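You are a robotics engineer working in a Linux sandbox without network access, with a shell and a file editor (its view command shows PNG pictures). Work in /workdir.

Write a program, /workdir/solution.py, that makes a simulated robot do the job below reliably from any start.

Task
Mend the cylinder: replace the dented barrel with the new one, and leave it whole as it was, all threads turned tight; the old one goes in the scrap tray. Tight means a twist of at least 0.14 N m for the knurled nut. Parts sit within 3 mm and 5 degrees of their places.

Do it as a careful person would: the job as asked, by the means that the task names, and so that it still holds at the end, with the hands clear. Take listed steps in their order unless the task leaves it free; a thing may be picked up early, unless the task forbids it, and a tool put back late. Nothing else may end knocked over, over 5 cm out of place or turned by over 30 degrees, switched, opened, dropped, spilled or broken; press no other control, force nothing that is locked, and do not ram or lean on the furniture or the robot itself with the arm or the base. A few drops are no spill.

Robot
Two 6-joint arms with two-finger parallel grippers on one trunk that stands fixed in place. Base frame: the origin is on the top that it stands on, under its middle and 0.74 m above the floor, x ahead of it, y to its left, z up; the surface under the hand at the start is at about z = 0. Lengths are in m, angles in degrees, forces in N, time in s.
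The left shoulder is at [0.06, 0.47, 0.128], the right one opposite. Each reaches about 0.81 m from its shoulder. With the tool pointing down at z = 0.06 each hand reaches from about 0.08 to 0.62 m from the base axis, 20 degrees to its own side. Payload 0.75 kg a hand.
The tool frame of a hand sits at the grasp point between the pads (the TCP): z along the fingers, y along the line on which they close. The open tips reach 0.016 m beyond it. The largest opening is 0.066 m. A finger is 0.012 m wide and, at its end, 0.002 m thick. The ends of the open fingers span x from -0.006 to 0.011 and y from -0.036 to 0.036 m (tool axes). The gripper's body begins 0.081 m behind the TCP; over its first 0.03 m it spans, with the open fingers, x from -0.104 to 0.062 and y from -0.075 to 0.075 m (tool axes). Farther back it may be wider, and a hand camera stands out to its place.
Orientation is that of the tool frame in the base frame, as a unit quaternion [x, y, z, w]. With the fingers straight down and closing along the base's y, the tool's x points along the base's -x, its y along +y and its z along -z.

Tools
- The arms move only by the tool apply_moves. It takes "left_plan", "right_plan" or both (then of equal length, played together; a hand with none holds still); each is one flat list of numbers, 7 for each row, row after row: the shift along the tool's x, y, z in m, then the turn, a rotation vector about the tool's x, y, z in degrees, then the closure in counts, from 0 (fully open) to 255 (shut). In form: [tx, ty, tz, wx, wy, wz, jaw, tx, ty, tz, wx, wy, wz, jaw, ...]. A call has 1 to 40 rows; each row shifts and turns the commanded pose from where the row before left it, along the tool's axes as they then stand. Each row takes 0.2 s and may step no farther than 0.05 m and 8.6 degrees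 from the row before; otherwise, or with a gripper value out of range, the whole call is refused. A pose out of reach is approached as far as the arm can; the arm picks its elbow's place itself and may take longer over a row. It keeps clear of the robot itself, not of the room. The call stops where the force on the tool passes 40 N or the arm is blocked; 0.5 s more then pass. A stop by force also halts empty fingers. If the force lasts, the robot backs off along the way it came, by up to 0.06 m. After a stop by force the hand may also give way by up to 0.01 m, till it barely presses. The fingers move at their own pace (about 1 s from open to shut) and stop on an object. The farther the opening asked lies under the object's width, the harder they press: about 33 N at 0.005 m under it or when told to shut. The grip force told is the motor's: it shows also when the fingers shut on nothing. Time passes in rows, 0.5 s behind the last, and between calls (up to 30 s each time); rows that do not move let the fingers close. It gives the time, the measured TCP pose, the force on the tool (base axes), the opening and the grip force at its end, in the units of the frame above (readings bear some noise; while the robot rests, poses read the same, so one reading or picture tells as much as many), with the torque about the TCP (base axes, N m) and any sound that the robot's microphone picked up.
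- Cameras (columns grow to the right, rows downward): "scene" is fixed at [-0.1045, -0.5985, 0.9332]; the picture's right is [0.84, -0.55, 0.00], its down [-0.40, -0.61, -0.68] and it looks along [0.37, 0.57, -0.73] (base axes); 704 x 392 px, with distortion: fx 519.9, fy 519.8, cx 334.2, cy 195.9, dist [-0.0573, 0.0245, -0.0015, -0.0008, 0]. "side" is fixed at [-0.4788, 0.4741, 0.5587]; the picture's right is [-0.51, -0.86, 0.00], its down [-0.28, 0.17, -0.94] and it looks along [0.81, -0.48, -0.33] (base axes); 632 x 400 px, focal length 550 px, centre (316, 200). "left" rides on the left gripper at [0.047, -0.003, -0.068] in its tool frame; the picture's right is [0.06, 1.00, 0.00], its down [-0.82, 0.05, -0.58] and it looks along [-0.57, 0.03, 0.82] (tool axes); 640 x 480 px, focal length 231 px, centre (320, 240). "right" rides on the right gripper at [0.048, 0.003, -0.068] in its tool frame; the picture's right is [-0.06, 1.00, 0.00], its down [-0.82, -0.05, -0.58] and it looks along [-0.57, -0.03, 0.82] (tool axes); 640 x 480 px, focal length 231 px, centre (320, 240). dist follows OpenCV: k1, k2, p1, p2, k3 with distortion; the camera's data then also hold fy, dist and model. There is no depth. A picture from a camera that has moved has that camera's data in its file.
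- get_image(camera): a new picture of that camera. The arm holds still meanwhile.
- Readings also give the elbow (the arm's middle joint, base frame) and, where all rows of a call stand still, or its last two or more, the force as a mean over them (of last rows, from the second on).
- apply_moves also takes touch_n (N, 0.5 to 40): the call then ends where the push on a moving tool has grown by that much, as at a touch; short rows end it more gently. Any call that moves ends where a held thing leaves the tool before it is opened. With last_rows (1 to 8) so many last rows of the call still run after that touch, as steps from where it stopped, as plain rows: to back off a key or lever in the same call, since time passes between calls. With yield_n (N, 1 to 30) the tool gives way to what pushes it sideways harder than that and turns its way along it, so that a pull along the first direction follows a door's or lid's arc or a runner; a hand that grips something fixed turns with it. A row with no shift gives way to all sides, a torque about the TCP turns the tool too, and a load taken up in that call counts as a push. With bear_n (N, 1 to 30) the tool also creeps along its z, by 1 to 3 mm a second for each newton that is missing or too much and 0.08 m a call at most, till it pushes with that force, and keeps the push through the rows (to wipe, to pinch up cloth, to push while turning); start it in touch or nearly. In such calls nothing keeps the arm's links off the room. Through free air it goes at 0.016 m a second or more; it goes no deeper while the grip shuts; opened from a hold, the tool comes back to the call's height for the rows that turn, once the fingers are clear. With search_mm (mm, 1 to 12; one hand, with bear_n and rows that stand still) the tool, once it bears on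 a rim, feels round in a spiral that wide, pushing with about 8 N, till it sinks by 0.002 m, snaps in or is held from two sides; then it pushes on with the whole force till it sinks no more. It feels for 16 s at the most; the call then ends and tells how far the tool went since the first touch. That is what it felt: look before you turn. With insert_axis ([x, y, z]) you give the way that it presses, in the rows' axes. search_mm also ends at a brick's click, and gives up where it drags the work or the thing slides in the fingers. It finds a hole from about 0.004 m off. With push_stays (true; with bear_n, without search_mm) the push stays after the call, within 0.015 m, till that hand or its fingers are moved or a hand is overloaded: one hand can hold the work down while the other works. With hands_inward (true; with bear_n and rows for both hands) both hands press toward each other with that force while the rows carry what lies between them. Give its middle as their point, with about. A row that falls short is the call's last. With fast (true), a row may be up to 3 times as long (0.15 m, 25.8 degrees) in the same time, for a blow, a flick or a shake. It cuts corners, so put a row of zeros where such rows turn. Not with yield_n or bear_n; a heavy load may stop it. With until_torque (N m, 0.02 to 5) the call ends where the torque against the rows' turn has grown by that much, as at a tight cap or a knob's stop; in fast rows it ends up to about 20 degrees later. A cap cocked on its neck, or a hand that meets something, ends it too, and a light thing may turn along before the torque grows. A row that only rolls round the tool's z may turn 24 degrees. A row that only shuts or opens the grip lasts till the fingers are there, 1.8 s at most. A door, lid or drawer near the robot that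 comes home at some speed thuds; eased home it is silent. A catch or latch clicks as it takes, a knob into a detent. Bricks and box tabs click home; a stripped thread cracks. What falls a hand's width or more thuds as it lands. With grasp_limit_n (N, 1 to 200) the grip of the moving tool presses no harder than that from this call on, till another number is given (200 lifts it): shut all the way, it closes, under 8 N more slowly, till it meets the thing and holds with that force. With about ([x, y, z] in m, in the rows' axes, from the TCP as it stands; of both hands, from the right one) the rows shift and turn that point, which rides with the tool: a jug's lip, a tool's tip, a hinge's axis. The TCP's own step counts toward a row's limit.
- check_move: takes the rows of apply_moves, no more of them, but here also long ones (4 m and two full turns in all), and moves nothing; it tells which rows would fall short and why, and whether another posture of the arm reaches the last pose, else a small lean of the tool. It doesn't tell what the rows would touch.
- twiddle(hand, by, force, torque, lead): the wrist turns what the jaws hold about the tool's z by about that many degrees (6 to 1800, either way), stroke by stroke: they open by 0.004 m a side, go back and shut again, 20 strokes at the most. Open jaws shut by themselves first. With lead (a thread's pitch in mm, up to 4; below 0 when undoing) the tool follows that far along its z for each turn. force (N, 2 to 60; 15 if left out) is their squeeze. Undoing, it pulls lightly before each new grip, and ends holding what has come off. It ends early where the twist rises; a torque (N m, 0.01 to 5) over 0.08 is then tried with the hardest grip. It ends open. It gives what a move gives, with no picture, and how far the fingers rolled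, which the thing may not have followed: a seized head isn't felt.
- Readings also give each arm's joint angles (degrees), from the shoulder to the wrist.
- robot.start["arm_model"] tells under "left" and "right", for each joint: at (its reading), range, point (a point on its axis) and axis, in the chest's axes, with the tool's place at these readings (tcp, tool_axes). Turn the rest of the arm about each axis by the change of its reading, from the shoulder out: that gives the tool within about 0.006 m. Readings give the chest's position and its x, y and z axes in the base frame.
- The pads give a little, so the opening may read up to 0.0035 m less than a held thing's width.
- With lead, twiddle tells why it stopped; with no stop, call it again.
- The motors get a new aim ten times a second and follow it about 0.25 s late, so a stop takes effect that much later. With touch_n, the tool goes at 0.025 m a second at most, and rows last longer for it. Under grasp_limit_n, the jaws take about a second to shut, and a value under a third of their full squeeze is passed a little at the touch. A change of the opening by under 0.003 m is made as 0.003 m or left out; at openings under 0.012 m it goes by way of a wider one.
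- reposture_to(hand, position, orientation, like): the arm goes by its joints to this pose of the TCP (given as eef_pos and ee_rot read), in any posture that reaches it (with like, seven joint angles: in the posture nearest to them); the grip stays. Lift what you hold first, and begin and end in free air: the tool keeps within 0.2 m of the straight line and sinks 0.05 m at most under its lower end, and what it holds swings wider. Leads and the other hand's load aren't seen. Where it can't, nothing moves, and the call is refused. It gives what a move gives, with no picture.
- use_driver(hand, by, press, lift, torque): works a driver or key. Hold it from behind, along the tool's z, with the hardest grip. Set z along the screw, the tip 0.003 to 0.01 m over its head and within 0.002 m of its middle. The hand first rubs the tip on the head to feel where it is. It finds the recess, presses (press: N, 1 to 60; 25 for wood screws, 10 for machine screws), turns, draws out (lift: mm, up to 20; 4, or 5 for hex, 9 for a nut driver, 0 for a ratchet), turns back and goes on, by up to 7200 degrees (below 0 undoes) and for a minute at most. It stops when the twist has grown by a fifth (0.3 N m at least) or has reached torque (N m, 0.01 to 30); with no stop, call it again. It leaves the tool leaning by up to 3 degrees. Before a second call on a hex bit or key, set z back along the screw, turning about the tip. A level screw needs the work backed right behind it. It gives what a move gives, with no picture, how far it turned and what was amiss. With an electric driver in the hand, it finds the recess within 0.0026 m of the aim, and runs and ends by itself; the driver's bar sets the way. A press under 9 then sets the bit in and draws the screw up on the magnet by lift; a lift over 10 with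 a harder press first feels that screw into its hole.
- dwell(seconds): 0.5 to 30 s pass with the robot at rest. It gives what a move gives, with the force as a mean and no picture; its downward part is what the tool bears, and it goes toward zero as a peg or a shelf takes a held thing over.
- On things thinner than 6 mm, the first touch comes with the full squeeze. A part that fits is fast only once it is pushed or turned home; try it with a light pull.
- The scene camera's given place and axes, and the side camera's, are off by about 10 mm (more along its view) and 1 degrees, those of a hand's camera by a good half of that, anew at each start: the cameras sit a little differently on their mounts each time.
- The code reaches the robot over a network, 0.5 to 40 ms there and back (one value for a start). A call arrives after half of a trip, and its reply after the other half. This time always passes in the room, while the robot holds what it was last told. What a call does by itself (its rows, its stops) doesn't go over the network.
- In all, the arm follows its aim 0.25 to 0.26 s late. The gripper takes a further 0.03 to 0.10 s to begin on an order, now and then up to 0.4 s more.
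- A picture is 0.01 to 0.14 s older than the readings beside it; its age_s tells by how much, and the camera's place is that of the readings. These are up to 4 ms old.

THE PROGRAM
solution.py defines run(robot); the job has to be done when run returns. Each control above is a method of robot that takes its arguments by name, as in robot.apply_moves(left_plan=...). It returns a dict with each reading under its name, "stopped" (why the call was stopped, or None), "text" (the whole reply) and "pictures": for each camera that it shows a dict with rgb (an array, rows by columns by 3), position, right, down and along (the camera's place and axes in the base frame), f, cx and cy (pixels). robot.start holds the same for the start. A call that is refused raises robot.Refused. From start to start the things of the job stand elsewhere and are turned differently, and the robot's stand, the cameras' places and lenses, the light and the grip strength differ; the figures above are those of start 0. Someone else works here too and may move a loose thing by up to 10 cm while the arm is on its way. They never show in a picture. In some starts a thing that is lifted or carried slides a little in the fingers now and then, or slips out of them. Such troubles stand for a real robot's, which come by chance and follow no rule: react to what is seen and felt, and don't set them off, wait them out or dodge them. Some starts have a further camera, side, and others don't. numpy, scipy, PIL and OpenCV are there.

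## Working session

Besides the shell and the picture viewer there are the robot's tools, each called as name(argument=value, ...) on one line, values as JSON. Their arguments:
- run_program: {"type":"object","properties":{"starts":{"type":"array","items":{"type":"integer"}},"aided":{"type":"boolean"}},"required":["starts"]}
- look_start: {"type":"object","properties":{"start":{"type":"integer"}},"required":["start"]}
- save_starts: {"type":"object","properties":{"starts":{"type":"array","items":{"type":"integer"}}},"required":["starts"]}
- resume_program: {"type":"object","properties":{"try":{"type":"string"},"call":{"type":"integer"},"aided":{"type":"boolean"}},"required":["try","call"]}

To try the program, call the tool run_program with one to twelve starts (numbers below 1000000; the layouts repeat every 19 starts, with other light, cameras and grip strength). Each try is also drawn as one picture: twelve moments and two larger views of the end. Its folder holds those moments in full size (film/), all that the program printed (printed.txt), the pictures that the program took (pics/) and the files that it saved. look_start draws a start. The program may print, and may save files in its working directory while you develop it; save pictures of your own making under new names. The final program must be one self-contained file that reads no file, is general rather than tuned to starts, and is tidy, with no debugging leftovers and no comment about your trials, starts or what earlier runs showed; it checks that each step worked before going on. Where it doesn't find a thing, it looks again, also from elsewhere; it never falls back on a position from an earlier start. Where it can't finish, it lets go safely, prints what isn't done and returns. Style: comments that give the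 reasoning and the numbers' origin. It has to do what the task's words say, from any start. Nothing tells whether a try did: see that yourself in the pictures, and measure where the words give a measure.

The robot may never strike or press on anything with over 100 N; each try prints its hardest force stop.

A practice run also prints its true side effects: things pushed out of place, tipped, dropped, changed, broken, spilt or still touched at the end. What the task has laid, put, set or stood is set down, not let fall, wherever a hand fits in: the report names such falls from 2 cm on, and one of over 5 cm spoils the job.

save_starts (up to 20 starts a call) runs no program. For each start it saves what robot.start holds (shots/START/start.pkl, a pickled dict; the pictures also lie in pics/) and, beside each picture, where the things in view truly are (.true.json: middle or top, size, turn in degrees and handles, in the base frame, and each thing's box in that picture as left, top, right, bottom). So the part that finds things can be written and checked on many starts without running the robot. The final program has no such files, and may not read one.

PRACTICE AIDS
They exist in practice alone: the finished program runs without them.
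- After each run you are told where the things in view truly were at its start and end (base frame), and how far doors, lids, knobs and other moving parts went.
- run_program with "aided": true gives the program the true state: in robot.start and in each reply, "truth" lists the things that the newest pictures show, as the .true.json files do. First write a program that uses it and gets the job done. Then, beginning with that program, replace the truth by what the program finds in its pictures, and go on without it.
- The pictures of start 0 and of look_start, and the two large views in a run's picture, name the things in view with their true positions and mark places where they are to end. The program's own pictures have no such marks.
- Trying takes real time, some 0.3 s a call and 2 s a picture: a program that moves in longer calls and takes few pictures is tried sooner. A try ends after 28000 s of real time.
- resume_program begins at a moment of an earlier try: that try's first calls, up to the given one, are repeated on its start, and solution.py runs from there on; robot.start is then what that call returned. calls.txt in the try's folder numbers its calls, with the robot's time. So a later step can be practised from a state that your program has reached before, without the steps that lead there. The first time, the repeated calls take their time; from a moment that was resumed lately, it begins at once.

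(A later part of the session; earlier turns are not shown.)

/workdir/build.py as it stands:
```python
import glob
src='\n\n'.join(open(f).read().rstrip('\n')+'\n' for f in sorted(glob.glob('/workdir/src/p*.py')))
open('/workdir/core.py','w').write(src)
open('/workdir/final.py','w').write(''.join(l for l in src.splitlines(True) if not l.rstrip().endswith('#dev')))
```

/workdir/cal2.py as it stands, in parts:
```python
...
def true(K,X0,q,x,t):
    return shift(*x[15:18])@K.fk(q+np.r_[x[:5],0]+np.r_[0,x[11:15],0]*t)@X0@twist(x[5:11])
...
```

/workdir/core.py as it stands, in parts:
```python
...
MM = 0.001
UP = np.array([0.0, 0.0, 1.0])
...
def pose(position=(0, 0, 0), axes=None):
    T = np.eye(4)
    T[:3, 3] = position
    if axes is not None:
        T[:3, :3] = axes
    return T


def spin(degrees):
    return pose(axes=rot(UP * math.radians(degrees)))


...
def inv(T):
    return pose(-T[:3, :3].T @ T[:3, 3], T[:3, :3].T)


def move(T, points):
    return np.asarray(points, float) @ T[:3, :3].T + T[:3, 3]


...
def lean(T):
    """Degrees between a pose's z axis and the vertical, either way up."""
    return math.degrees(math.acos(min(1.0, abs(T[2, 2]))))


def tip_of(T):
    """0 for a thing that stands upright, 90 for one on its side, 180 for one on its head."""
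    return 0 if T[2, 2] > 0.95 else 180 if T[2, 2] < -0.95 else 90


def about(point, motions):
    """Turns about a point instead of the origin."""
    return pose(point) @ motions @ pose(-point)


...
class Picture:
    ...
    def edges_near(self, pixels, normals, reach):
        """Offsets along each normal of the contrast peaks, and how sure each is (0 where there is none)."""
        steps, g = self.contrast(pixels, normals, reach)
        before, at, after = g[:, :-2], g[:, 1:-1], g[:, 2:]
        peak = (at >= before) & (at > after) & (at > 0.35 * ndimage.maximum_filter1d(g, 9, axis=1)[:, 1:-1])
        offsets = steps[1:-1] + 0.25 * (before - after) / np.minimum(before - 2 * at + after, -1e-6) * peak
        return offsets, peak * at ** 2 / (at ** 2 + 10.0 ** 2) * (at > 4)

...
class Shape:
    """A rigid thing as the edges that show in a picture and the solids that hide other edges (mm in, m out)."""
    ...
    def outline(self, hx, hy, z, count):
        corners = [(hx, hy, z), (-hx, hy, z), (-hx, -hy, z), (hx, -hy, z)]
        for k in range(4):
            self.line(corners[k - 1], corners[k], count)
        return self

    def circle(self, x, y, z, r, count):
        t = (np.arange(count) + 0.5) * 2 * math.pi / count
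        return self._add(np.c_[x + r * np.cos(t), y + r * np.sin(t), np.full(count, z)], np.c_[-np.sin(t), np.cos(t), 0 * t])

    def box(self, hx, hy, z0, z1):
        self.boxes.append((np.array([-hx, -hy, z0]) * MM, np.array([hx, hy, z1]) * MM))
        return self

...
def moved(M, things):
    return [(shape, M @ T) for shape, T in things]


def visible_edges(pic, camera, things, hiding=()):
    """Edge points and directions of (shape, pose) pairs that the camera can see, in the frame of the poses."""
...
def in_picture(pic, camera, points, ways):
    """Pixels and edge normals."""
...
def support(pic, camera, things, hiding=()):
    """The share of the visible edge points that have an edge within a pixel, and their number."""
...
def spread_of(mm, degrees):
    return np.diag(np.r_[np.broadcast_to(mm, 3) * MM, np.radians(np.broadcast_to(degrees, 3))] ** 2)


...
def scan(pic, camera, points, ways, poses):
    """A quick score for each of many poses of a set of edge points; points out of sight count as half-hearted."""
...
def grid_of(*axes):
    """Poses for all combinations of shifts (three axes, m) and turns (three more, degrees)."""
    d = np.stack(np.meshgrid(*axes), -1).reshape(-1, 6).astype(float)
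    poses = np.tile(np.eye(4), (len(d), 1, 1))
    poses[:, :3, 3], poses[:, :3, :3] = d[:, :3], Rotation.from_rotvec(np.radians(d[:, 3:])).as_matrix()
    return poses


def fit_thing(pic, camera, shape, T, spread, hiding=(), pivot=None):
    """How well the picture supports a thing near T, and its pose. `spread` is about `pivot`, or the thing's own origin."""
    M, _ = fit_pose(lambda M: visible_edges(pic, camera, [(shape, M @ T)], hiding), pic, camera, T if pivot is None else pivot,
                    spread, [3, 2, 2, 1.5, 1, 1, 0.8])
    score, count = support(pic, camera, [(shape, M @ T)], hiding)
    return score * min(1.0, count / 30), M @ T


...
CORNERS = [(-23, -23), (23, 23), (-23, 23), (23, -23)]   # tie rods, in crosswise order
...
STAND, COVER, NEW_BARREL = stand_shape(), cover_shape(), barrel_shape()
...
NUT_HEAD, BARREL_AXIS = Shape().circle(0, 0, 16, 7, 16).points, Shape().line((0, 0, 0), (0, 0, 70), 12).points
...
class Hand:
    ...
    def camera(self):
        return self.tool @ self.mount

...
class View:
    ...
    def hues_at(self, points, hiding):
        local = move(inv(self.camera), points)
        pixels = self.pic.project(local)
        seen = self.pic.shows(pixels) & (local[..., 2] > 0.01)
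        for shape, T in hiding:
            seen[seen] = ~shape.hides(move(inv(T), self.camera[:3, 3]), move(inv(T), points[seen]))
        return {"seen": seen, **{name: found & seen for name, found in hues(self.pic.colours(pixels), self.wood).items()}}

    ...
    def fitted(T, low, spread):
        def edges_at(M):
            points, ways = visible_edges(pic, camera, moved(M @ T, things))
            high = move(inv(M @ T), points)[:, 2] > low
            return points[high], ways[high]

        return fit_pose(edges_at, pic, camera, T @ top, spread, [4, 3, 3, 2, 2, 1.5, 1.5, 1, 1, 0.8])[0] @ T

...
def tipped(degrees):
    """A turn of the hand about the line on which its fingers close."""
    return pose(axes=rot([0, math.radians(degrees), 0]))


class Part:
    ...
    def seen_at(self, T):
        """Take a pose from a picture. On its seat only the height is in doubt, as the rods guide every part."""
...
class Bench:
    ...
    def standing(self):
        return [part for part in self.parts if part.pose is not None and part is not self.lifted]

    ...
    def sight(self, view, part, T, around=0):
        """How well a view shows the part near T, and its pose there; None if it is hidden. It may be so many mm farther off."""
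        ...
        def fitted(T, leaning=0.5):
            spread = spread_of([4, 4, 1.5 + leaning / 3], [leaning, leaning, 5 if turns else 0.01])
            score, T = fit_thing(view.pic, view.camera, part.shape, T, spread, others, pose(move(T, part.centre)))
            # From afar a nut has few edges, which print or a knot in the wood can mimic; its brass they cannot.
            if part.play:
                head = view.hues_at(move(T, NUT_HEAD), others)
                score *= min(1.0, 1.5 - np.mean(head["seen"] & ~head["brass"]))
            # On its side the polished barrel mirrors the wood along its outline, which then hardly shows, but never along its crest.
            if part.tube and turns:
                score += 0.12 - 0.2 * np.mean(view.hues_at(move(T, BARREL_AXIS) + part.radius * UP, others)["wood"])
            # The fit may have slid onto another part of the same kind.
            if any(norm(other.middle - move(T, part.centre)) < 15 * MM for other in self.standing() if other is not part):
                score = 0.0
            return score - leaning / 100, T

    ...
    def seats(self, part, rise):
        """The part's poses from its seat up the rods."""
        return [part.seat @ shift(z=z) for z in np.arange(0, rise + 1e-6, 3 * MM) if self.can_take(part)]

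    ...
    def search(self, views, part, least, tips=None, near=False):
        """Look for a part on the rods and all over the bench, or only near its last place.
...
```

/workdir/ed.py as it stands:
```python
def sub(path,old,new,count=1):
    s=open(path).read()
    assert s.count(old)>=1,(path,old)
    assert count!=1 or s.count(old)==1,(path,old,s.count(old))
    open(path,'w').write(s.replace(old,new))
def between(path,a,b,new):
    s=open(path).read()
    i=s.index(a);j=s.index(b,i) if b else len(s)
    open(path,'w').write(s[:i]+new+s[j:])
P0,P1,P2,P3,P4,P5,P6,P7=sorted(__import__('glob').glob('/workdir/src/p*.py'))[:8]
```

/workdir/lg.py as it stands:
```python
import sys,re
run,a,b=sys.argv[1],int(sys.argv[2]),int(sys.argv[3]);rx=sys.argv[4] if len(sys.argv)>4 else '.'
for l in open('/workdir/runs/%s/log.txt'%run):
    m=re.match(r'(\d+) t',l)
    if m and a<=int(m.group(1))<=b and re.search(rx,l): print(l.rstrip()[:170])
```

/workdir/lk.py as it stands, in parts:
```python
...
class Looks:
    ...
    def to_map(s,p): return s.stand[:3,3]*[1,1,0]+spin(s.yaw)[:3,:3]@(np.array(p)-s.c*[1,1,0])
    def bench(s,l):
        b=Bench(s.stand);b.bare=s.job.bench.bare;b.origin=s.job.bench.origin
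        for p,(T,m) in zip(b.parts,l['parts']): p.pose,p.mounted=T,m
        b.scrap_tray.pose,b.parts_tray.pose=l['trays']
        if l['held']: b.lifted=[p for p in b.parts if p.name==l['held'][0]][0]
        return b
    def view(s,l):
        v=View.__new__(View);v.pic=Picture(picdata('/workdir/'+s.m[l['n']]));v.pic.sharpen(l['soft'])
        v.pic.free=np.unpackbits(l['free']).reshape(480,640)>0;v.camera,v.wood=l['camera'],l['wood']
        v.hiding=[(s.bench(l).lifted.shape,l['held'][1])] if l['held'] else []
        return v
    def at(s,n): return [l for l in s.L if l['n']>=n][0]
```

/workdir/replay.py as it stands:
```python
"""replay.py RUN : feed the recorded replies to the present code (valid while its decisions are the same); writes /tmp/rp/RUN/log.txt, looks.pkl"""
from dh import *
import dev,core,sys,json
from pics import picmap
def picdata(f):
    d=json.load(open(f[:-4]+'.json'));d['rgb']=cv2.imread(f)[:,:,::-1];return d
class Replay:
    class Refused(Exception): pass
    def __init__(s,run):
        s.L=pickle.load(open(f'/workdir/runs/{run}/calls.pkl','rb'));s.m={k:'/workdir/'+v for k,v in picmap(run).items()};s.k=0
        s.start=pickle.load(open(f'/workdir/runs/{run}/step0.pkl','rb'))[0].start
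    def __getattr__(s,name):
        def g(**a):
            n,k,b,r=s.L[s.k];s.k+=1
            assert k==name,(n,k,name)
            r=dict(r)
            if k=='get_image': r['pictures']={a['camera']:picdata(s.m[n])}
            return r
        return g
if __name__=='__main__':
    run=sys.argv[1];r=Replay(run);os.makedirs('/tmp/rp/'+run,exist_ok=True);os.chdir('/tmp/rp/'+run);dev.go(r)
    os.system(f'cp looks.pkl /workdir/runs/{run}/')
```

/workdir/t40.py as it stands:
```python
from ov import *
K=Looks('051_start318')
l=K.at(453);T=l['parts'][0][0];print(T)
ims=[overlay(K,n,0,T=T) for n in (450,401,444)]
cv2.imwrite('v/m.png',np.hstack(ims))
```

View /workdir/v/m.png

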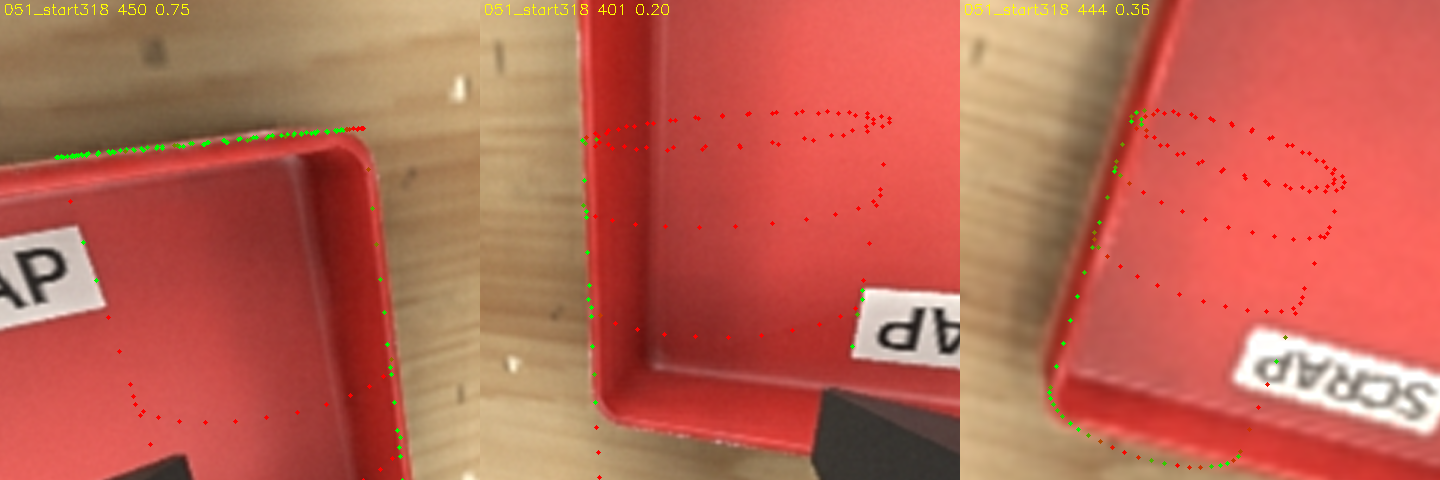

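```bash
cd /workdir; cat ed.py; cat > e10.py <<'E'
from ed import *
sub(P5,'''            # On its side the polished barrel mirrors the wood along its outline, which then hardly shows, but never along its crest.
            if part.tube and turns:
                score += 0.12 - 0.2 * np.mean(view.hues_at(move(T, BARREL_AXIS) + part.radius * UP, others)["wood"])
''','''            # On its side the polished barrel mirrors the wood along its outline, which then hardly shows, but never along its crest.
            # A tray's rim can pass for its ends; of a true crest at most the band, a quarter, is painted.
            if part.tube and turns:
                crest = view.hues_at(move(T, BARREL_AXIS) + part.radius * UP, others)
                score = (score + 0.12 - 0.2 * np.mean(crest["wood"])) * min(1.0, 1.4 - np.mean(crest["red"] | crest["blue"]))
''')
E
PYTHONPATH=. python3 e10.py; python3 build.py; python3 t40.py; cat > t41.py <<'E'
"""search on recorded views: RUN partidx a b [near call]"""
from lk import *
def xy(T): return '(%.3f %.3f %.4f lean %.0f tip %d)'%(*T[:3,3],lean(T),tip_of(T))
def case(run,idx,a,b,near=None,show=None):
    K=Looks(run);ls=[l for l in K.L if a<=l['n']<=b];views=[K.view(l) for l in ls];B=K.bench(ls[-1]);p=B.parts[idx]
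    name={0:'dented barrel',1:'new barrel',2:'end cover'}[idx]
    tr=[t for l in K.L if l['n']<=(near or b) for t in l['truth'] if t['name']==name][-1];true=K.to_map(tr['centre'])
    p.pose,p.mounted,p.laid=None,False,None;p.shape=NEW_BARREL if p.tube else p.shape
    t=time.time();T=B.search(views,p,.55)
    if T is None: print(run,'not found',true.round(3),'best %.2f'%max(c[0] for c in B.cands));return
    p.seen_at(T);print(run,len(views),'far %.2f'%B.score,xy(p.pose),'err',((p.middle-true)*1e3).round(0),'%.0f s'%(time.time()-t))
    if near:
        v=K.view(K.at(near));t=time.time();T=B.search([v],p,.4,near=True)
        if T is None: print('   near none');return
        p.seen_at(T);print('   near %.2f'%B.score,xy(p.pose),'err',((p.middle-true)*1e3).round(0),'%.0f s'%(time.time()-t))
    return K,B,p,views
if __name__=='__main__':
    case(sys.argv[1],*map(int,sys.argv[2:]))
E
for r in 322 324 326 314; do python3 lg.py 051_start$r 255 400 'SAY|search|SURVEY|surveyed' | cut -c1-130 | head -24; echo; done
```

```text
def sub(path,old,new,count=1):
    s=open(path).read()
    assert s.count(old)>=1,(path,old)
    assert count!=1 or s.count(old)==1,(path,old,s.count(old))
    open(path,'w').write(s.replace(old,new))
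def between(path,a,b,new):
    s=open(path).read()
    i=s.index(a);j=s.index(b,i) if b else len(s)
    open(path,'w').write(s[:i]+new+s[j:])
P0,P1,P2,P3,P4,P5,P6,P7=sorted(__import__('glob').glob('/workdir/src/p*.py'))[:8]
[[-0.      0.0145  0.9999  0.1891]
 [ 0.0003  0.9999 -0.0145 -0.1784]
 [-1.      0.0003 -0.      0.034 ]
 [ 0.      0.      0.      1.    ]]
269 t542 SAY injected slip; looking again
270 t544  SURVEY
280 t569  surveyed ['(0.137 -0.116 0.0000 85)', '(0.284 0.438 0.0000 85)'] (0.246 0.110 0.0000 -3) (-0.002 -0.001 0.0000 -2)
280 t569   search end cover  0.00 False best raw 0.69
280 t569  SURVEY
291 t628  surveyed ['(0.141 -0.119 0.0000 85)', '(0.284 0.438 0.0000 85)'] (0.246 0.110 0.0000 -3) (-0.003 -0.001 0.0000 -2)
291 t628   search end cover  0.68 (0.291 0.389 0.0299 axis 84 TIP 178) best raw 0.68
294 t666   search end cover near 0.00 False best raw 0.55
294 t666 SAY the end cover is not where it was; looking again
296 t670  SURVEY
307 t697  surveyed ['(0.138 -0.117 0.0000 84)', '(0.285 0.436 0.0000 86)'] (0.246 0.110 0.0000 -3) (-0.005 -0.000 0.0000 -2)
307 t697   search end cover  0.00 False best raw 0.64
307 t697  SURVEY
318 t756  surveyed ['(0.138 -0.119 0.0000 85)', '(0.285 0.436 0.0000 86)'] (0.246 0.110 0.0000 -3) (-0.004 -0.000 0.0000 -2)
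318 t756   search end cover  0.64 (0.208 -0.121 0.0346 axis 174 TIP 89) best raw 0.64
320 t790   search end cover near 0.00 False best raw 0.56
320 t790 SAY the end cover is not where it was; looking again
322 t794  SURVEY
332 t817  surveyed ['(0.139 -0.119 0.0000 85)', '(0.285 0.436 0.0000 86)'] (0.246 0.110 0.0000 -3) (-0.005 -0.001 0.0000 -2)
332 t817   search end cover  0.00 False best raw 0.56
332 t817  SURVEY
343 t876  surveyed ['(0.138 -0.118 0.0000 84)', '(0.285 0.436 0.0000 85)'] (0.246 0.110 0.0000 -3) (-0.006 -0.000 0.0000 -2)
343 t876   search end cover  0.60 (0.291 0.389 0.0307 axis 82 TIP 178) best raw 0.68
346 t914   search end cover near 0.00 False best raw 0.55

260 t529 SAY injected slip; looking again
262 t532  SURVEY
272 t557  surveyed ['(0.173 -0.136 0.0000 -90)', '(0.239 0.471 0.0000 -90)'] (0.222 0.133 0.0000 0) (-0.007 0.008 0.0000 0)
272 t557   search end cover  0.73 (0.234 0.435 0.0263 axis 34 TIP 179) best raw 0.73
275 t578   search end cover near 0.82 (0.234 0.436 0.0247 axis -14 TIP 177) best raw 0.82
291 t604 SAY injected slip; looking again
293 t608  SURVEY
304 t635  surveyed ['(0.173 -0.136 0.0000 -90)', '(0.240 0.471 0.0000 -90)'] (0.222 0.133 0.0000 0) (-0.007 0.008 0.0000 0)
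304 t635   search end cover  0.00 False best raw 0.64
304 t635  SURVEY
315 t694  surveyed ['(0.170 -0.136 0.0000 -90)', '(0.240 0.471 0.0000 -90)'] (0.222 0.133 0.0000 0) (-0.007 0.008 0.0000 0)
315 t694   search end cover  0.70 (0.239 -0.134 0.0343 axis 179 TIP 91) best raw 0.70
317 t727   search end cover near 0.00 False best raw 0.51
317 t727 SAY the end cover is not where it was; looking again
319 t732  SURVEY
329 t755  surveyed ['(0.171 -0.137 0.0000 -90)', '(0.240 0.471 0.0000 -90)'] (0.222 0.133 0.0000 0) (-0.007 0.008 0.0000 0)
329 t755   search end cover  0.00 False best raw 0.57
329 t755  SURVEY
340 t814  surveyed ['(0.173 -0.136 0.0000 -90)', '(0.240 0.471 0.0000 -90)'] (0.222 0.133 0.0000 0) (-0.007 0.008 0.0000 0)
340 t814   search end cover  0.64 (0.283 0.448 0.0280 axis 43 TIP 178) best raw 0.64
343 t852   search end cover near 0.80 (0.283 0.448 0.0309 axis 0 TIP 168) best raw 0.80
353 t871 SAY the fingers touched something on their way to the end cover; looking again
355 t873  SURVEY
366 t901  surveyed ['(0.173 -0.136 0.0000 -90)', '(0.240 0.471 0.0000 -90)'] (0.222 0.133 0.0000 0) (-0.007 0.008 0.0000 0)

277 t543 SAY injected slip; looking again
279 t546  SURVEY
289 t571  surveyed ['(0.241 -0.168 0.0000 53)', '(0.293 0.462 0.0000 87)'] (0.255 0.129 0.0000 -3) (0.015 0.015 0.0000 -2)
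289 t571   search end cover  0.72 (0.310 0.363 0.0247 axis 132 TIP 178) best raw 0.72
292 t593   search end cover near 0.66 (0.311 0.363 0.0222 axis 49 TIP 164) best raw 0.66
294 t609 SAY the end cover is not where it was; looking again
296 t612  SURVEY
307 t638  surveyed ['(0.241 -0.168 0.0000 53)', '(0.293 0.462 0.0000 88)'] (0.255 0.129 0.0000 -3) (0.015 0.015 0.0000 -2)
307 t638   search end cover  0.00 False best raw 0.59
307 t638  SURVEY
318 t698  surveyed ['(0.238 -0.168 0.0000 53)', '(0.293 0.462 0.0000 88)'] (0.255 0.129 0.0000 -3) (0.014 0.015 0.0000 -2)
318 t698   search end cover  0.00 False best raw 0.60
318 t698 SAY the end cover is nowhere to be seen; looking again
319 t728  SURVEY
329 t751  surveyed ['(0.238 -0.167 0.0000 53)', '(0.293 0.462 0.0000 88)'] (0.255 0.129 0.0000 -3) (0.013 0.015 0.0000 -2)
329 t751   search end cover  0.00 False best raw 0.55
329 t751  SURVEY
340 t810  surveyed ['(0.241 -0.168 0.0000 53)', '(0.294 0.462 0.0000 87)'] (0.255 0.129 0.0000 -3) (0.014 0.015 0.0000 -2)
340 t810   search end cover  0.63 (0.310 0.363 0.0252 axis 125 TIP 178) best raw 0.71
343 t845   search end cover near 0.65 (0.312 0.362 0.0219 axis 49 TIP 164) best raw 0.65
345 t858 SAY the end cover is not where it was; looking again
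347 t860  SURVEY
358 t888  surveyed ['(0.241 -0.168 0.0000 54)', '(0.293 0.462 0.0000 87)'] (0.255 0.129 0.0000 -3) (0.014 0.015 0.0000 -2)
358 t888   search end cover  0.00 False best raw 0.64

280 t561 SAY injected slip; looking again
281 t563  SURVEY
291 t587  surveyed ['(0.165 -0.171 0.0000 68)', '(0.280 0.356 0.0000 82)'] (0.249 0.010 0.0000 -1) (0.005 -0.010 0.0000 -1)
291 t587   search end cover  0.87 (0.233 0.228 0.0045 18) best raw 0.87
294 t600   search end cover near 0.93 (0.233 0.228 0.0052 18) best raw 0.93
345 t672 SAY injected slip; looking again
346 t674  SURVEY
356 t697  surveyed ['(0.165 -0.174 0.0000 69)', '(0.280 0.355 0.0000 82)'] (0.249 0.010 0.0000 -1) (0.003 -0.010 0.0000 -1)
356 t697   search dented barrel  0.00 False best raw 0.68
356 t697  SURVEY
367 t742  surveyed ['(0.165 -0.170 0.0000 68)', '(0.281 0.356 0.0000 81)'] (0.249 0.010 0.0000 -1) (0.003 -0.010 0.0000 -1)
367 t742   search dented barrel  0.74 (0.522 0.111 0.0281 axis 75 TIP 91) best raw 0.74
367 t742 SAY no hand reaches the dented barrel; looking again
368 t773  SURVEY
378 t795  surveyed ['(0.165 -0.170 0.0000 68)', '(0.281 0.356 0.0000 82)'] (0.249 0.010 0.0000 -1) (0.003 -0.010 0.0000 -1)
378 t795   search dented barrel  0.76 (0.519 -0.023 0.0237 axis 77 TIP 90) best raw 0.77
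378 t795 SAY no hand reaches the dented barrel; looking again
379 t811  SURVEY
389 t834  surveyed ['(0.165 -0.171 0.0000 68)', '(0.281 0.356 0.0000 82)'] (0.249 0.010 0.0000 -1) (0.003 -0.010 0.0000 -1)
389 t834   search dented barrel  0.69 (0.522 0.111 0.0278 axis 75 TIP 91) best raw 0.77
389 t834 SAY no hand reaches the dented barrel; looking again
390 t849  SURVEY
400 t872  surveyed ['(0.165 -0.171 0.0000 68)', '(0.280 0.356 0.0000 82)'] (0.249 0.010 0.0000 -1) (0.003 -0.010 0.0000 -1)
400 t872   search dented barrel  0.66 (0.518 -0.023 0.0248 axis 77 TIP 90) best raw 0.77
```

```bash
cd /workdir; cat > t42.py <<'E'
from t41 import *
for c in (('051_start322',2,270,280,294),('051_start322',2,296,307,346),('051_start324',2,293,304,343),('051_start324',2,319,329,343),('051_start326',2,279,289,292),('051_start326',2,296,307,343),('051_start314',0,346,356),('051_start318',0,377,387)): case(*c)
E
time python3 t42.py; python3 lg.py 051_start316 265 310 'SAY|search|SURVEY|surveyed|TAKE|hold' | cut -c1-130
```

```text
051_start322 5 far 0.69 (0.291 0.389 0.0313 lean 0 tip 180) err [-1. -0. -5.] 30 s
270 t559  surveyed ['(0.225 -0.180 0.0000 81)', '(0.273 0.445 0.0000 -91)'] (0.245 0.127 0.0000 -1) (0.007 0.007 0.0000 -1)
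270 t559   search end cover  0.00 False best raw 0.69
270 t559  SURVEY
281 t618  surveyed ['(0.228 -0.169 0.0000 81)', '(0.273 0.445 0.0000 -91)'] (0.245 0.127 0.0000 -1) (0.007 0.007 0.0000 -1)
281 t618   search end cover  0.67 (0.266 0.275 0.0048 21) best raw 0.67
284 t658   search end cover near 0.94 (0.261 0.276 0.0100 axis -1 TIP 15) best raw 0.94
284 t658  TAKE end cover left turn 270 tilt 0  (0.261 0.276 0.0100 axis -1 TIP 15)
299 t679    hold 0.39 [0.0 0.0 0.0|0.0 0.0 0.0] 0.0603
302 t683    hold 0.36 [0.0 0.0 0.0|0.0 0.0 0.0] 0.0603
304 t686    hold 0.36 [0.0 0.0 0.0|0.0 0.0 0.0] 0.0603Traceback (most recent call last):
  File "/workdir/t42.py", line 2, in <module>
    for c in (('051_start322',2,270,280,294),('051_start322',2,296,307,346),('051_start324',2,293,304,343),('051_start324',2,319,329,343),('051_start326',2,279,289,292),('051_start326',2,296,307,343),('051_start314',0,346,356),('051_start318',0,377,387)): case(*c)
                                                                                                                                                                                                                                                                ~~~~^^^^
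  File "/workdir/t41.py", line 13, in case
    v=K.view(K.at(near));t=time.time();T=B.search([v],p,.4,near=True)
                                         ~~~~~~~~^^^^^^^^^^^^^^^^^^^^
  File "/workdir/core.py", line 1250, in search
    T = max(fits, key=first)[1]
        ~~~^^^^^^^^^^^^^^^^^
ValueError: max() iterable argument is empty

real	0m31.249s
user	0m31.260s
sys	0m0.099s
```

```bash
cd /workdir; sed -i 's/p,.4,near=True/p,.51,near=True/' t41.py; cat > e11.py <<'E'
from ed import *
between(P5,'''        points, ways = visible_edges(view.pic, inv(T) @ view.camera, [(part.shape, np.eye(4))], moved(inv(T), others))''','''    def seats(self''','''        def likeliest(T, motions):
            poses = about(move(T, part.centre), motions) @ T
            return poses[np.argsort(-scan(view.pic, view.camera, points, ways, poses))[:3]]

        points, ways = visible_edges(view.pic, inv(T) @ view.camera, [(part.shape, np.eye(4))], moved(inv(T), others))
        if len(points) < 20:
            return 0.0, None
        best = fitted(T)
        if around and best[0] < 0.8:
            shifts = np.arange(-around, around + 0.1, 1.0) * MM
            motions = grid_of(shifts, shifts, [0], [0], [0], range(-12, 13, 3) if turns else [0])
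            best = max([best] + [fitted(T) for T in likeliest(T, motions)], key=first)
        if around and best[0] < 0.8:
            # It may lie askew on a rim or on another part, and is then nearer to the camera than it seemed.
            towards, leans = view.camera[:3, 3] - move(best[1], part.centre), range(-24, 25, 6)
            motions = grid_of([-2 * MM, 0, 2 * MM], [-2 * MM, 0, 2 * MM], [0], leans, leans, [-5, 0, 5] if turns else [0])
            motions = np.concatenate([pose(towards / towards[2] * z * MM) @ motions for z in range(-4, 17, 4)])
            best = max([best] + [fitted(T, 8) for T in [best[1], *likeliest(best[1], motions)]], key=first)
        return best

''')
E
PYTHONPATH=. python3 e11.py; python3 build.py; cat > t43.py <<'E'
"""sight from a flat guess at the true place"""
from lk import *
def xy(T): return '(%.3f %.3f %.4f lean %.0f dir %.0f)'%(*T[:3,3],lean(T),np.degrees(np.arctan2(T[1,2],T[0,2])))
ims=[]
def draw(v,b,p,T,sc):
    others=[(STAND,b.stand)]+[(o.shape,o.pose) for o in b.standing() if o is not p]+v.hiding
    pts,ways=visible_edges(v.pic,v.camera,[(p.shape,T)],others);px,nm=in_picture(v.pic,v.camera,pts,ways)
    off,sure=v.pic.edges_near(px,nm,2);ok=np.minimum(1.5*(sure*np.exp(-.5*(off/.7)**2)).max(1),1)
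    c=px.mean(0).astype(int);h=int(max(np.ptp(px,axis=0).max()/2+10,30));s=150/h
    M=np.array([[s,0,150-s*c[0]],[0,s,150-s*c[1]]]);im=cv2.warpAffine(v.pic.rgb[:,:,::-1],M,(300,300),flags=cv2.INTER_CUBIC)
    for q,o in zip(px,ok): cv2.circle(im,tuple(np.rint(M@np.r_[q,1]).astype(int)),1,(0,int(255*o),int(255*(1-o))),-1)
    cv2.putText(im,'%.2f lean %d'%(sc,lean(T)),(3,14),0,.5,(0,255,255));ims.append(im)
def show(n=5):
    while len(ims)%n: ims.append(ims[0]*0)
    cv2.imwrite('v/m.png',np.vstack([np.hstack(ims[k:k+n]) for k in range(0,len(ims),n)]))
def case(run,tip,a,b,near):
    K=Looks(run);ls=[l for l in K.L if a<=l['n']<=b];B=K.bench(ls[-1]);p=B.cover;p.pose=None
    tr=[t for l in K.L if l['n']<=b for t in l['truth'] if t['name']=='end cover'][-1];true=K.to_map(tr['centre'])
    got=[]
    for l in ls:
        v=K.view(l);eye=v.camera[:3,3];at=eye+(true-eye)*(eye[2]-.0175)/(eye[2]-true[2])
        c=[B.sight(v,p,pose(at)@spin(y)@tipped(tip)@pose(-p.centre)) for y in range(0,90,10)];c=max(c,key=first)
        if c[1] is None: continue
        t=time.time();sc,T=B.sight(v,p,c[1],2);got.append((sc,T))
        print(run,l['n'],'flat %.2f askew %.2f'%(c[0],sc),xy(T),((move(T,p.centre)-true)*1e3).round(0),'%.2f s'%(time.time()-t))
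        if len(got)<5: draw(v,B,p,T,sc)
    while len(ims)%5<4: ims.append(ims[0]*0)
    v=K.view(K.at(near));sc,T=B.sight(v,p,max(got,key=first)[1],3);print('   near %.2f'%sc,xy(T),((move(T,p.centre)-true)*1e3).round(0));draw(v,B,p,T,sc)
if __name__=='__main__':
  for c in (('051_start322',180,270,280,294),('051_start324',180,293,304,343),('051_start326',180,279,289,292),('051_start316',0,260,270,284)): case(*c)
  show()
E
python3 t43.py
```

```text
051_start322 272 flat 0.56 askew 0.66 (0.293 0.395 0.0286 lean 38 dir 61) [ 3. 10. -6.] 0.34 s
051_start322 274 flat 0.59 askew 0.82 (0.292 0.396 0.0224 lean 32 dir 71) [  1.  11. -13.] 0.34 s
051_start322 276 flat 0.52 askew 0.89 (0.290 0.388 0.0348 lean 24 dir 38) [ 1.  0. -1.] 0.34 s
051_start322 278 flat 0.81 askew 0.84 (0.291 0.389 0.0312 lean 2 dir 77) [-1. -0. -5.] 0.02 s
051_start322 280 flat 0.60 askew 0.80 (0.291 0.396 0.0221 lean 28 dir 75) [ -0.  11. -13.] 0.35 s
   near 0.81 (0.289 0.388 0.0370 lean 24 dir 40) [-0.  0.  1.]
051_start324 296 flat 0.65 askew 0.76 (0.283 0.446 0.0306 lean 9 dir 18) [-1.  1.  0.] 0.33 s
051_start324 298 flat 0.69 askew 0.75 (0.283 0.447 0.0274 lean 11 dir 15) [-0.  2. -3.] 0.32 s
051_start324 300 flat 0.53 askew 0.71 (0.283 0.446 0.0307 lean 17 dir 7) [1. 0. 1.] 0.32 s
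051_start324 302 flat 0.71 askew 0.77 (0.283 0.446 0.0317 lean 11 dir 7) [0. 0. 1.] 0.31 s
051_start324 304 flat 0.63 askew 0.75 (0.284 0.451 0.0246 lean 9 dir 26) [ 0.  5. -6.] 0.31 s
   near 0.83 (0.283 0.448 0.0309 lean 11 dir 2) [0. 2. 1.]
051_start326 281 flat 0.59 askew 0.86 (0.308 0.360 0.0338 lean 18 dir 87) [-1. -1.  2.] 0.33 s
051_start326 283 flat 0.56 askew 0.88 (0.310 0.366 0.0234 lean 28 dir 80) [ 1.  6. -8.] 0.34 s
051_start326 285 flat 0.62 askew 0.79 (0.315 0.364 0.0207 lean 22 dir 30) [  8.   2. -11.] 0.32 s
051_start326 287 flat 0.88 askew 0.89 (0.310 0.363 0.0259 lean 1 dir 67) [ 1. -1. -7.] 0.02 s
051_start326 289 flat 0.51 askew 0.67 (0.309 0.360 0.0333 lean 18 dir 117) [-2. -2.  1.] 0.34 s
   near 0.72 (0.309 0.362 0.0303 lean 17 dir 90) [ 0.  1. -2.]
051_start316 262 flat 0.60 askew 0.86 (0.261 0.276 0.0093 lean 15 dir -5) [-0.  1. -0.] 0.35 s
051_start316 264 flat 0.59 askew 0.83 (0.261 0.279 0.0047 lean 17 dir -22) [-0.  3. -5.] 0.35 s
051_start316 266 flat 0.72 askew 0.84 (0.265 0.275 0.0029 lean 12 dir 11) [ 3. -0. -7.] 0.34 s
051_start316 268 flat 0.89 askew 0.91 (0.266 0.274 0.0049 lean 1 dir 86) [ 3. -1. -5.] 0.02 s
051_start316 270 flat 0.68 askew 0.75 (0.265 0.284 -0.0021 lean 13 dir -71) [  2.   7. -12.] 0.38 s
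   near 0.92 (0.261 0.276 0.0100 lean 15 dir -2) [-0.  0.  0.]
```

View /workdir/v/m.png

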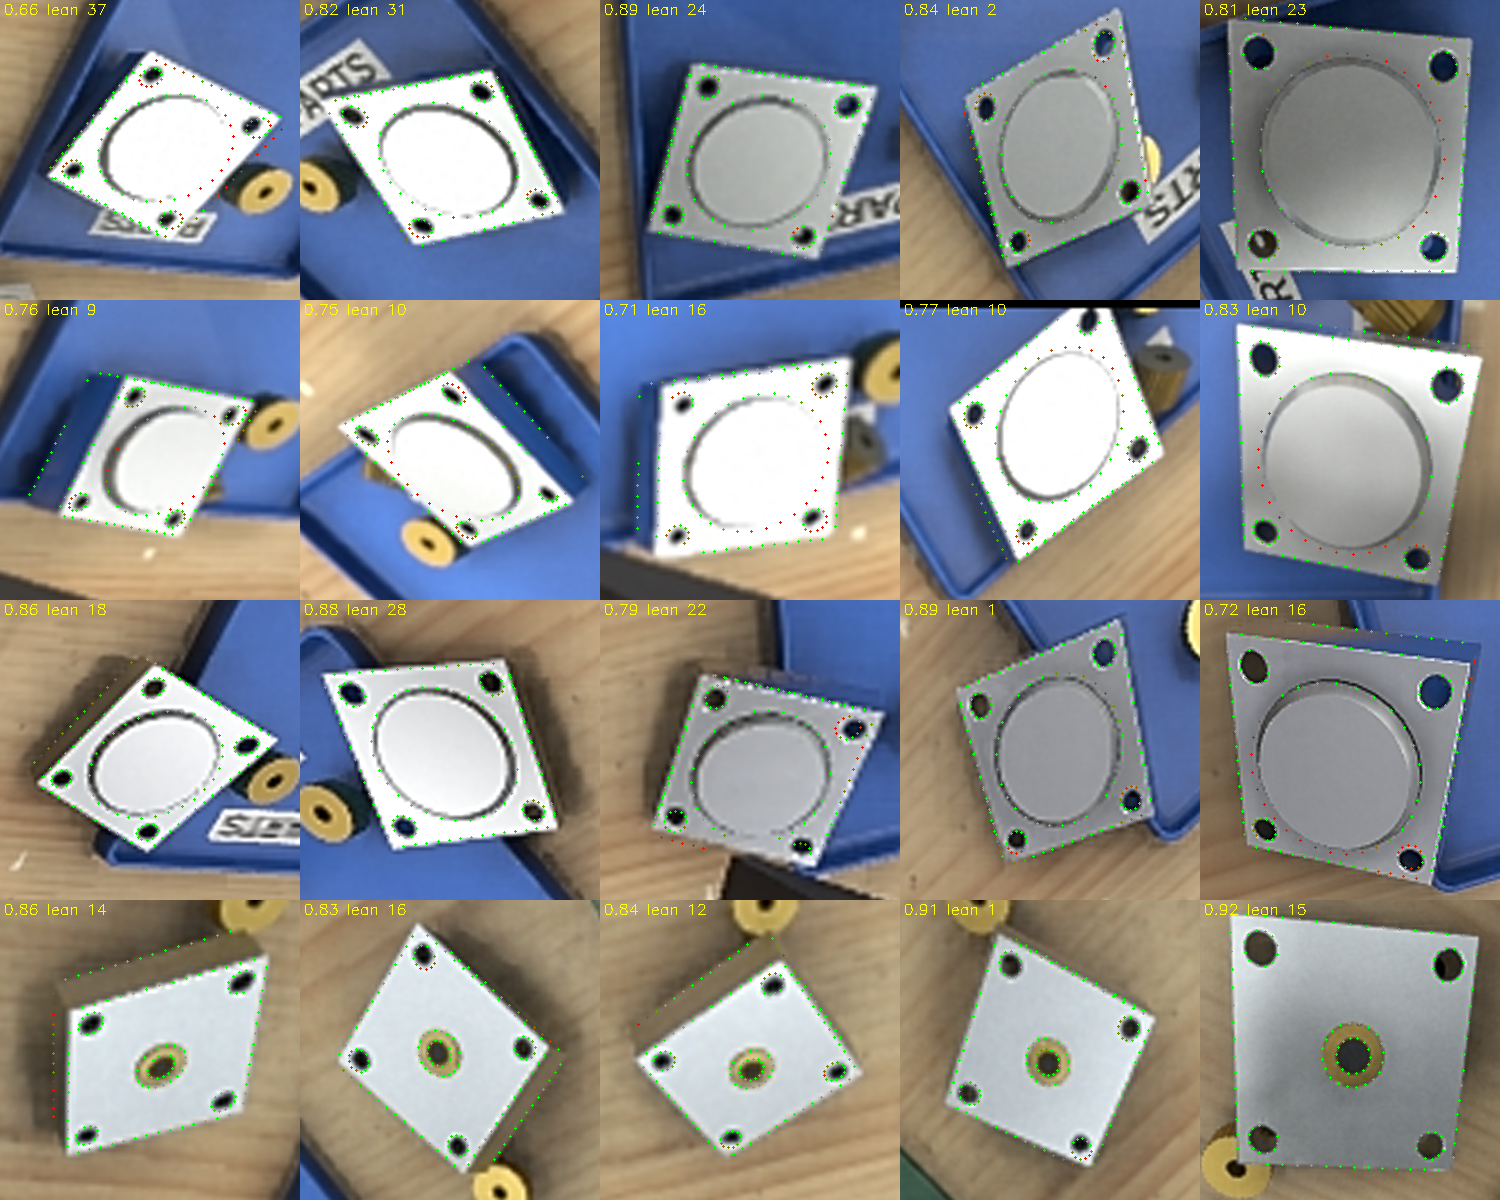

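```bash
cd /workdir; cat > t44.py <<'E'
from t43 import *
def shape(r,z):
    s = Shape().outline(29.9, 29.9, 0, 14).outline(29.9, 29.9, 20, 14).box(30, 30, 0, 20)
    for x, y in CORNERS: s.circle(x, y, 20, 3.9, 12).circle(x, y, 0, 3.9, 12)
    return s
for run,n,m in (('051_start312',321,326),('051_start312',319,326),('051_start324',277,288)):
    K=Looks(run);l=K.at(n);v=K.view(l);T=K.at(m)['parts'][2][0]
    sc,T=fit_thing(v.pic,v.camera,shape(0,0),T,spread_of(3,3));print(run,sc,xy(T))
    for z in (-5,-4,0):
        print(z,[(float(r),round(support(v.pic,v.camera,[(Shape().circle(0,0,z,r,60),T)])[0],2)) for r in np.arange(21.5,24.1,.3).round(1)])
    B=K.bench(l);draw(v,B,B.cover,T,sc)
show(3)
E
python3 t44.py
```

```text
051_start312 0.9167620057311597 (0.154 -0.368 0.0226 lean 1 dir 10)
-5 [(21.5, 0.35), (21.8, 0.41), (22.1, 0.46), (22.4, 0.41), (22.7, 0.4), (23.0, 0.43), (23.3, 0.35), (23.6, 0.15), (23.9, 0.04)]
-4 [(21.5, 0.35), (21.8, 0.27), (22.1, 0.45), (22.4, 0.59), (22.7, 0.65), (23.0, 0.55), (23.3, 0.39), (23.6, 0.14), (23.9, 0.03)]
0 [(21.5, 0.21), (21.8, 0.14), (22.1, 0.14), (22.4, 0.28), (22.7, 0.59), (23.0, 0.78), (23.3, 0.72), (23.6, 0.56), (23.9, 0.46)]
051_start312 0.9583019442636569 (0.154 -0.368 0.0226 lean 1 dir -2)
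-5 [(21.5, 0.66), (21.8, 0.56), (22.1, 0.68), (22.4, 0.89), (22.7, 0.95), (23.0, 0.76), (23.3, 0.55), (23.6, 0.25), (23.9, 0.08)]
-4 [(21.5, 0.74), (21.8, 0.45), (22.1, 0.64), (22.4, 0.89), (22.7, 1.0), (23.0, 0.94), (23.3, 0.7), (23.6, 0.32), (23.9, 0.1)]
0 [(21.5, 0.68), (21.8, 0.65), (22.1, 0.66), (22.4, 0.77), (22.7, 0.84), (23.0, 0.9), (23.3, 0.96), (23.6, 0.79), (23.9, 0.61)]
051_start324 0.893821401280503 (0.234 0.437 0.0252 lean 4 dir -11)
-5 [(21.5, 0.55), (21.8, 0.42), (22.1, 0.61), (22.4, 0.86), (22.7, 0.94), (23.0, 0.78), (23.3, 0.52), (23.6, 0.19), (23.9, 0.04)]
-4 [(21.5, 0.63), (21.8, 0.46), (22.1, 0.53), (22.4, 0.84), (22.7, 1.0), (23.0, 0.95), (23.3, 0.68), (23.6, 0.28), (23.9, 0.07)]
0 [(21.5, 0.38), (21.8, 0.5), (22.1, 0.69), (22.4, 0.82), (22.7, 0.86), (23.0, 0.87), (23.3, 0.82), (23.6, 0.71), (23.9, 0.61)]
```

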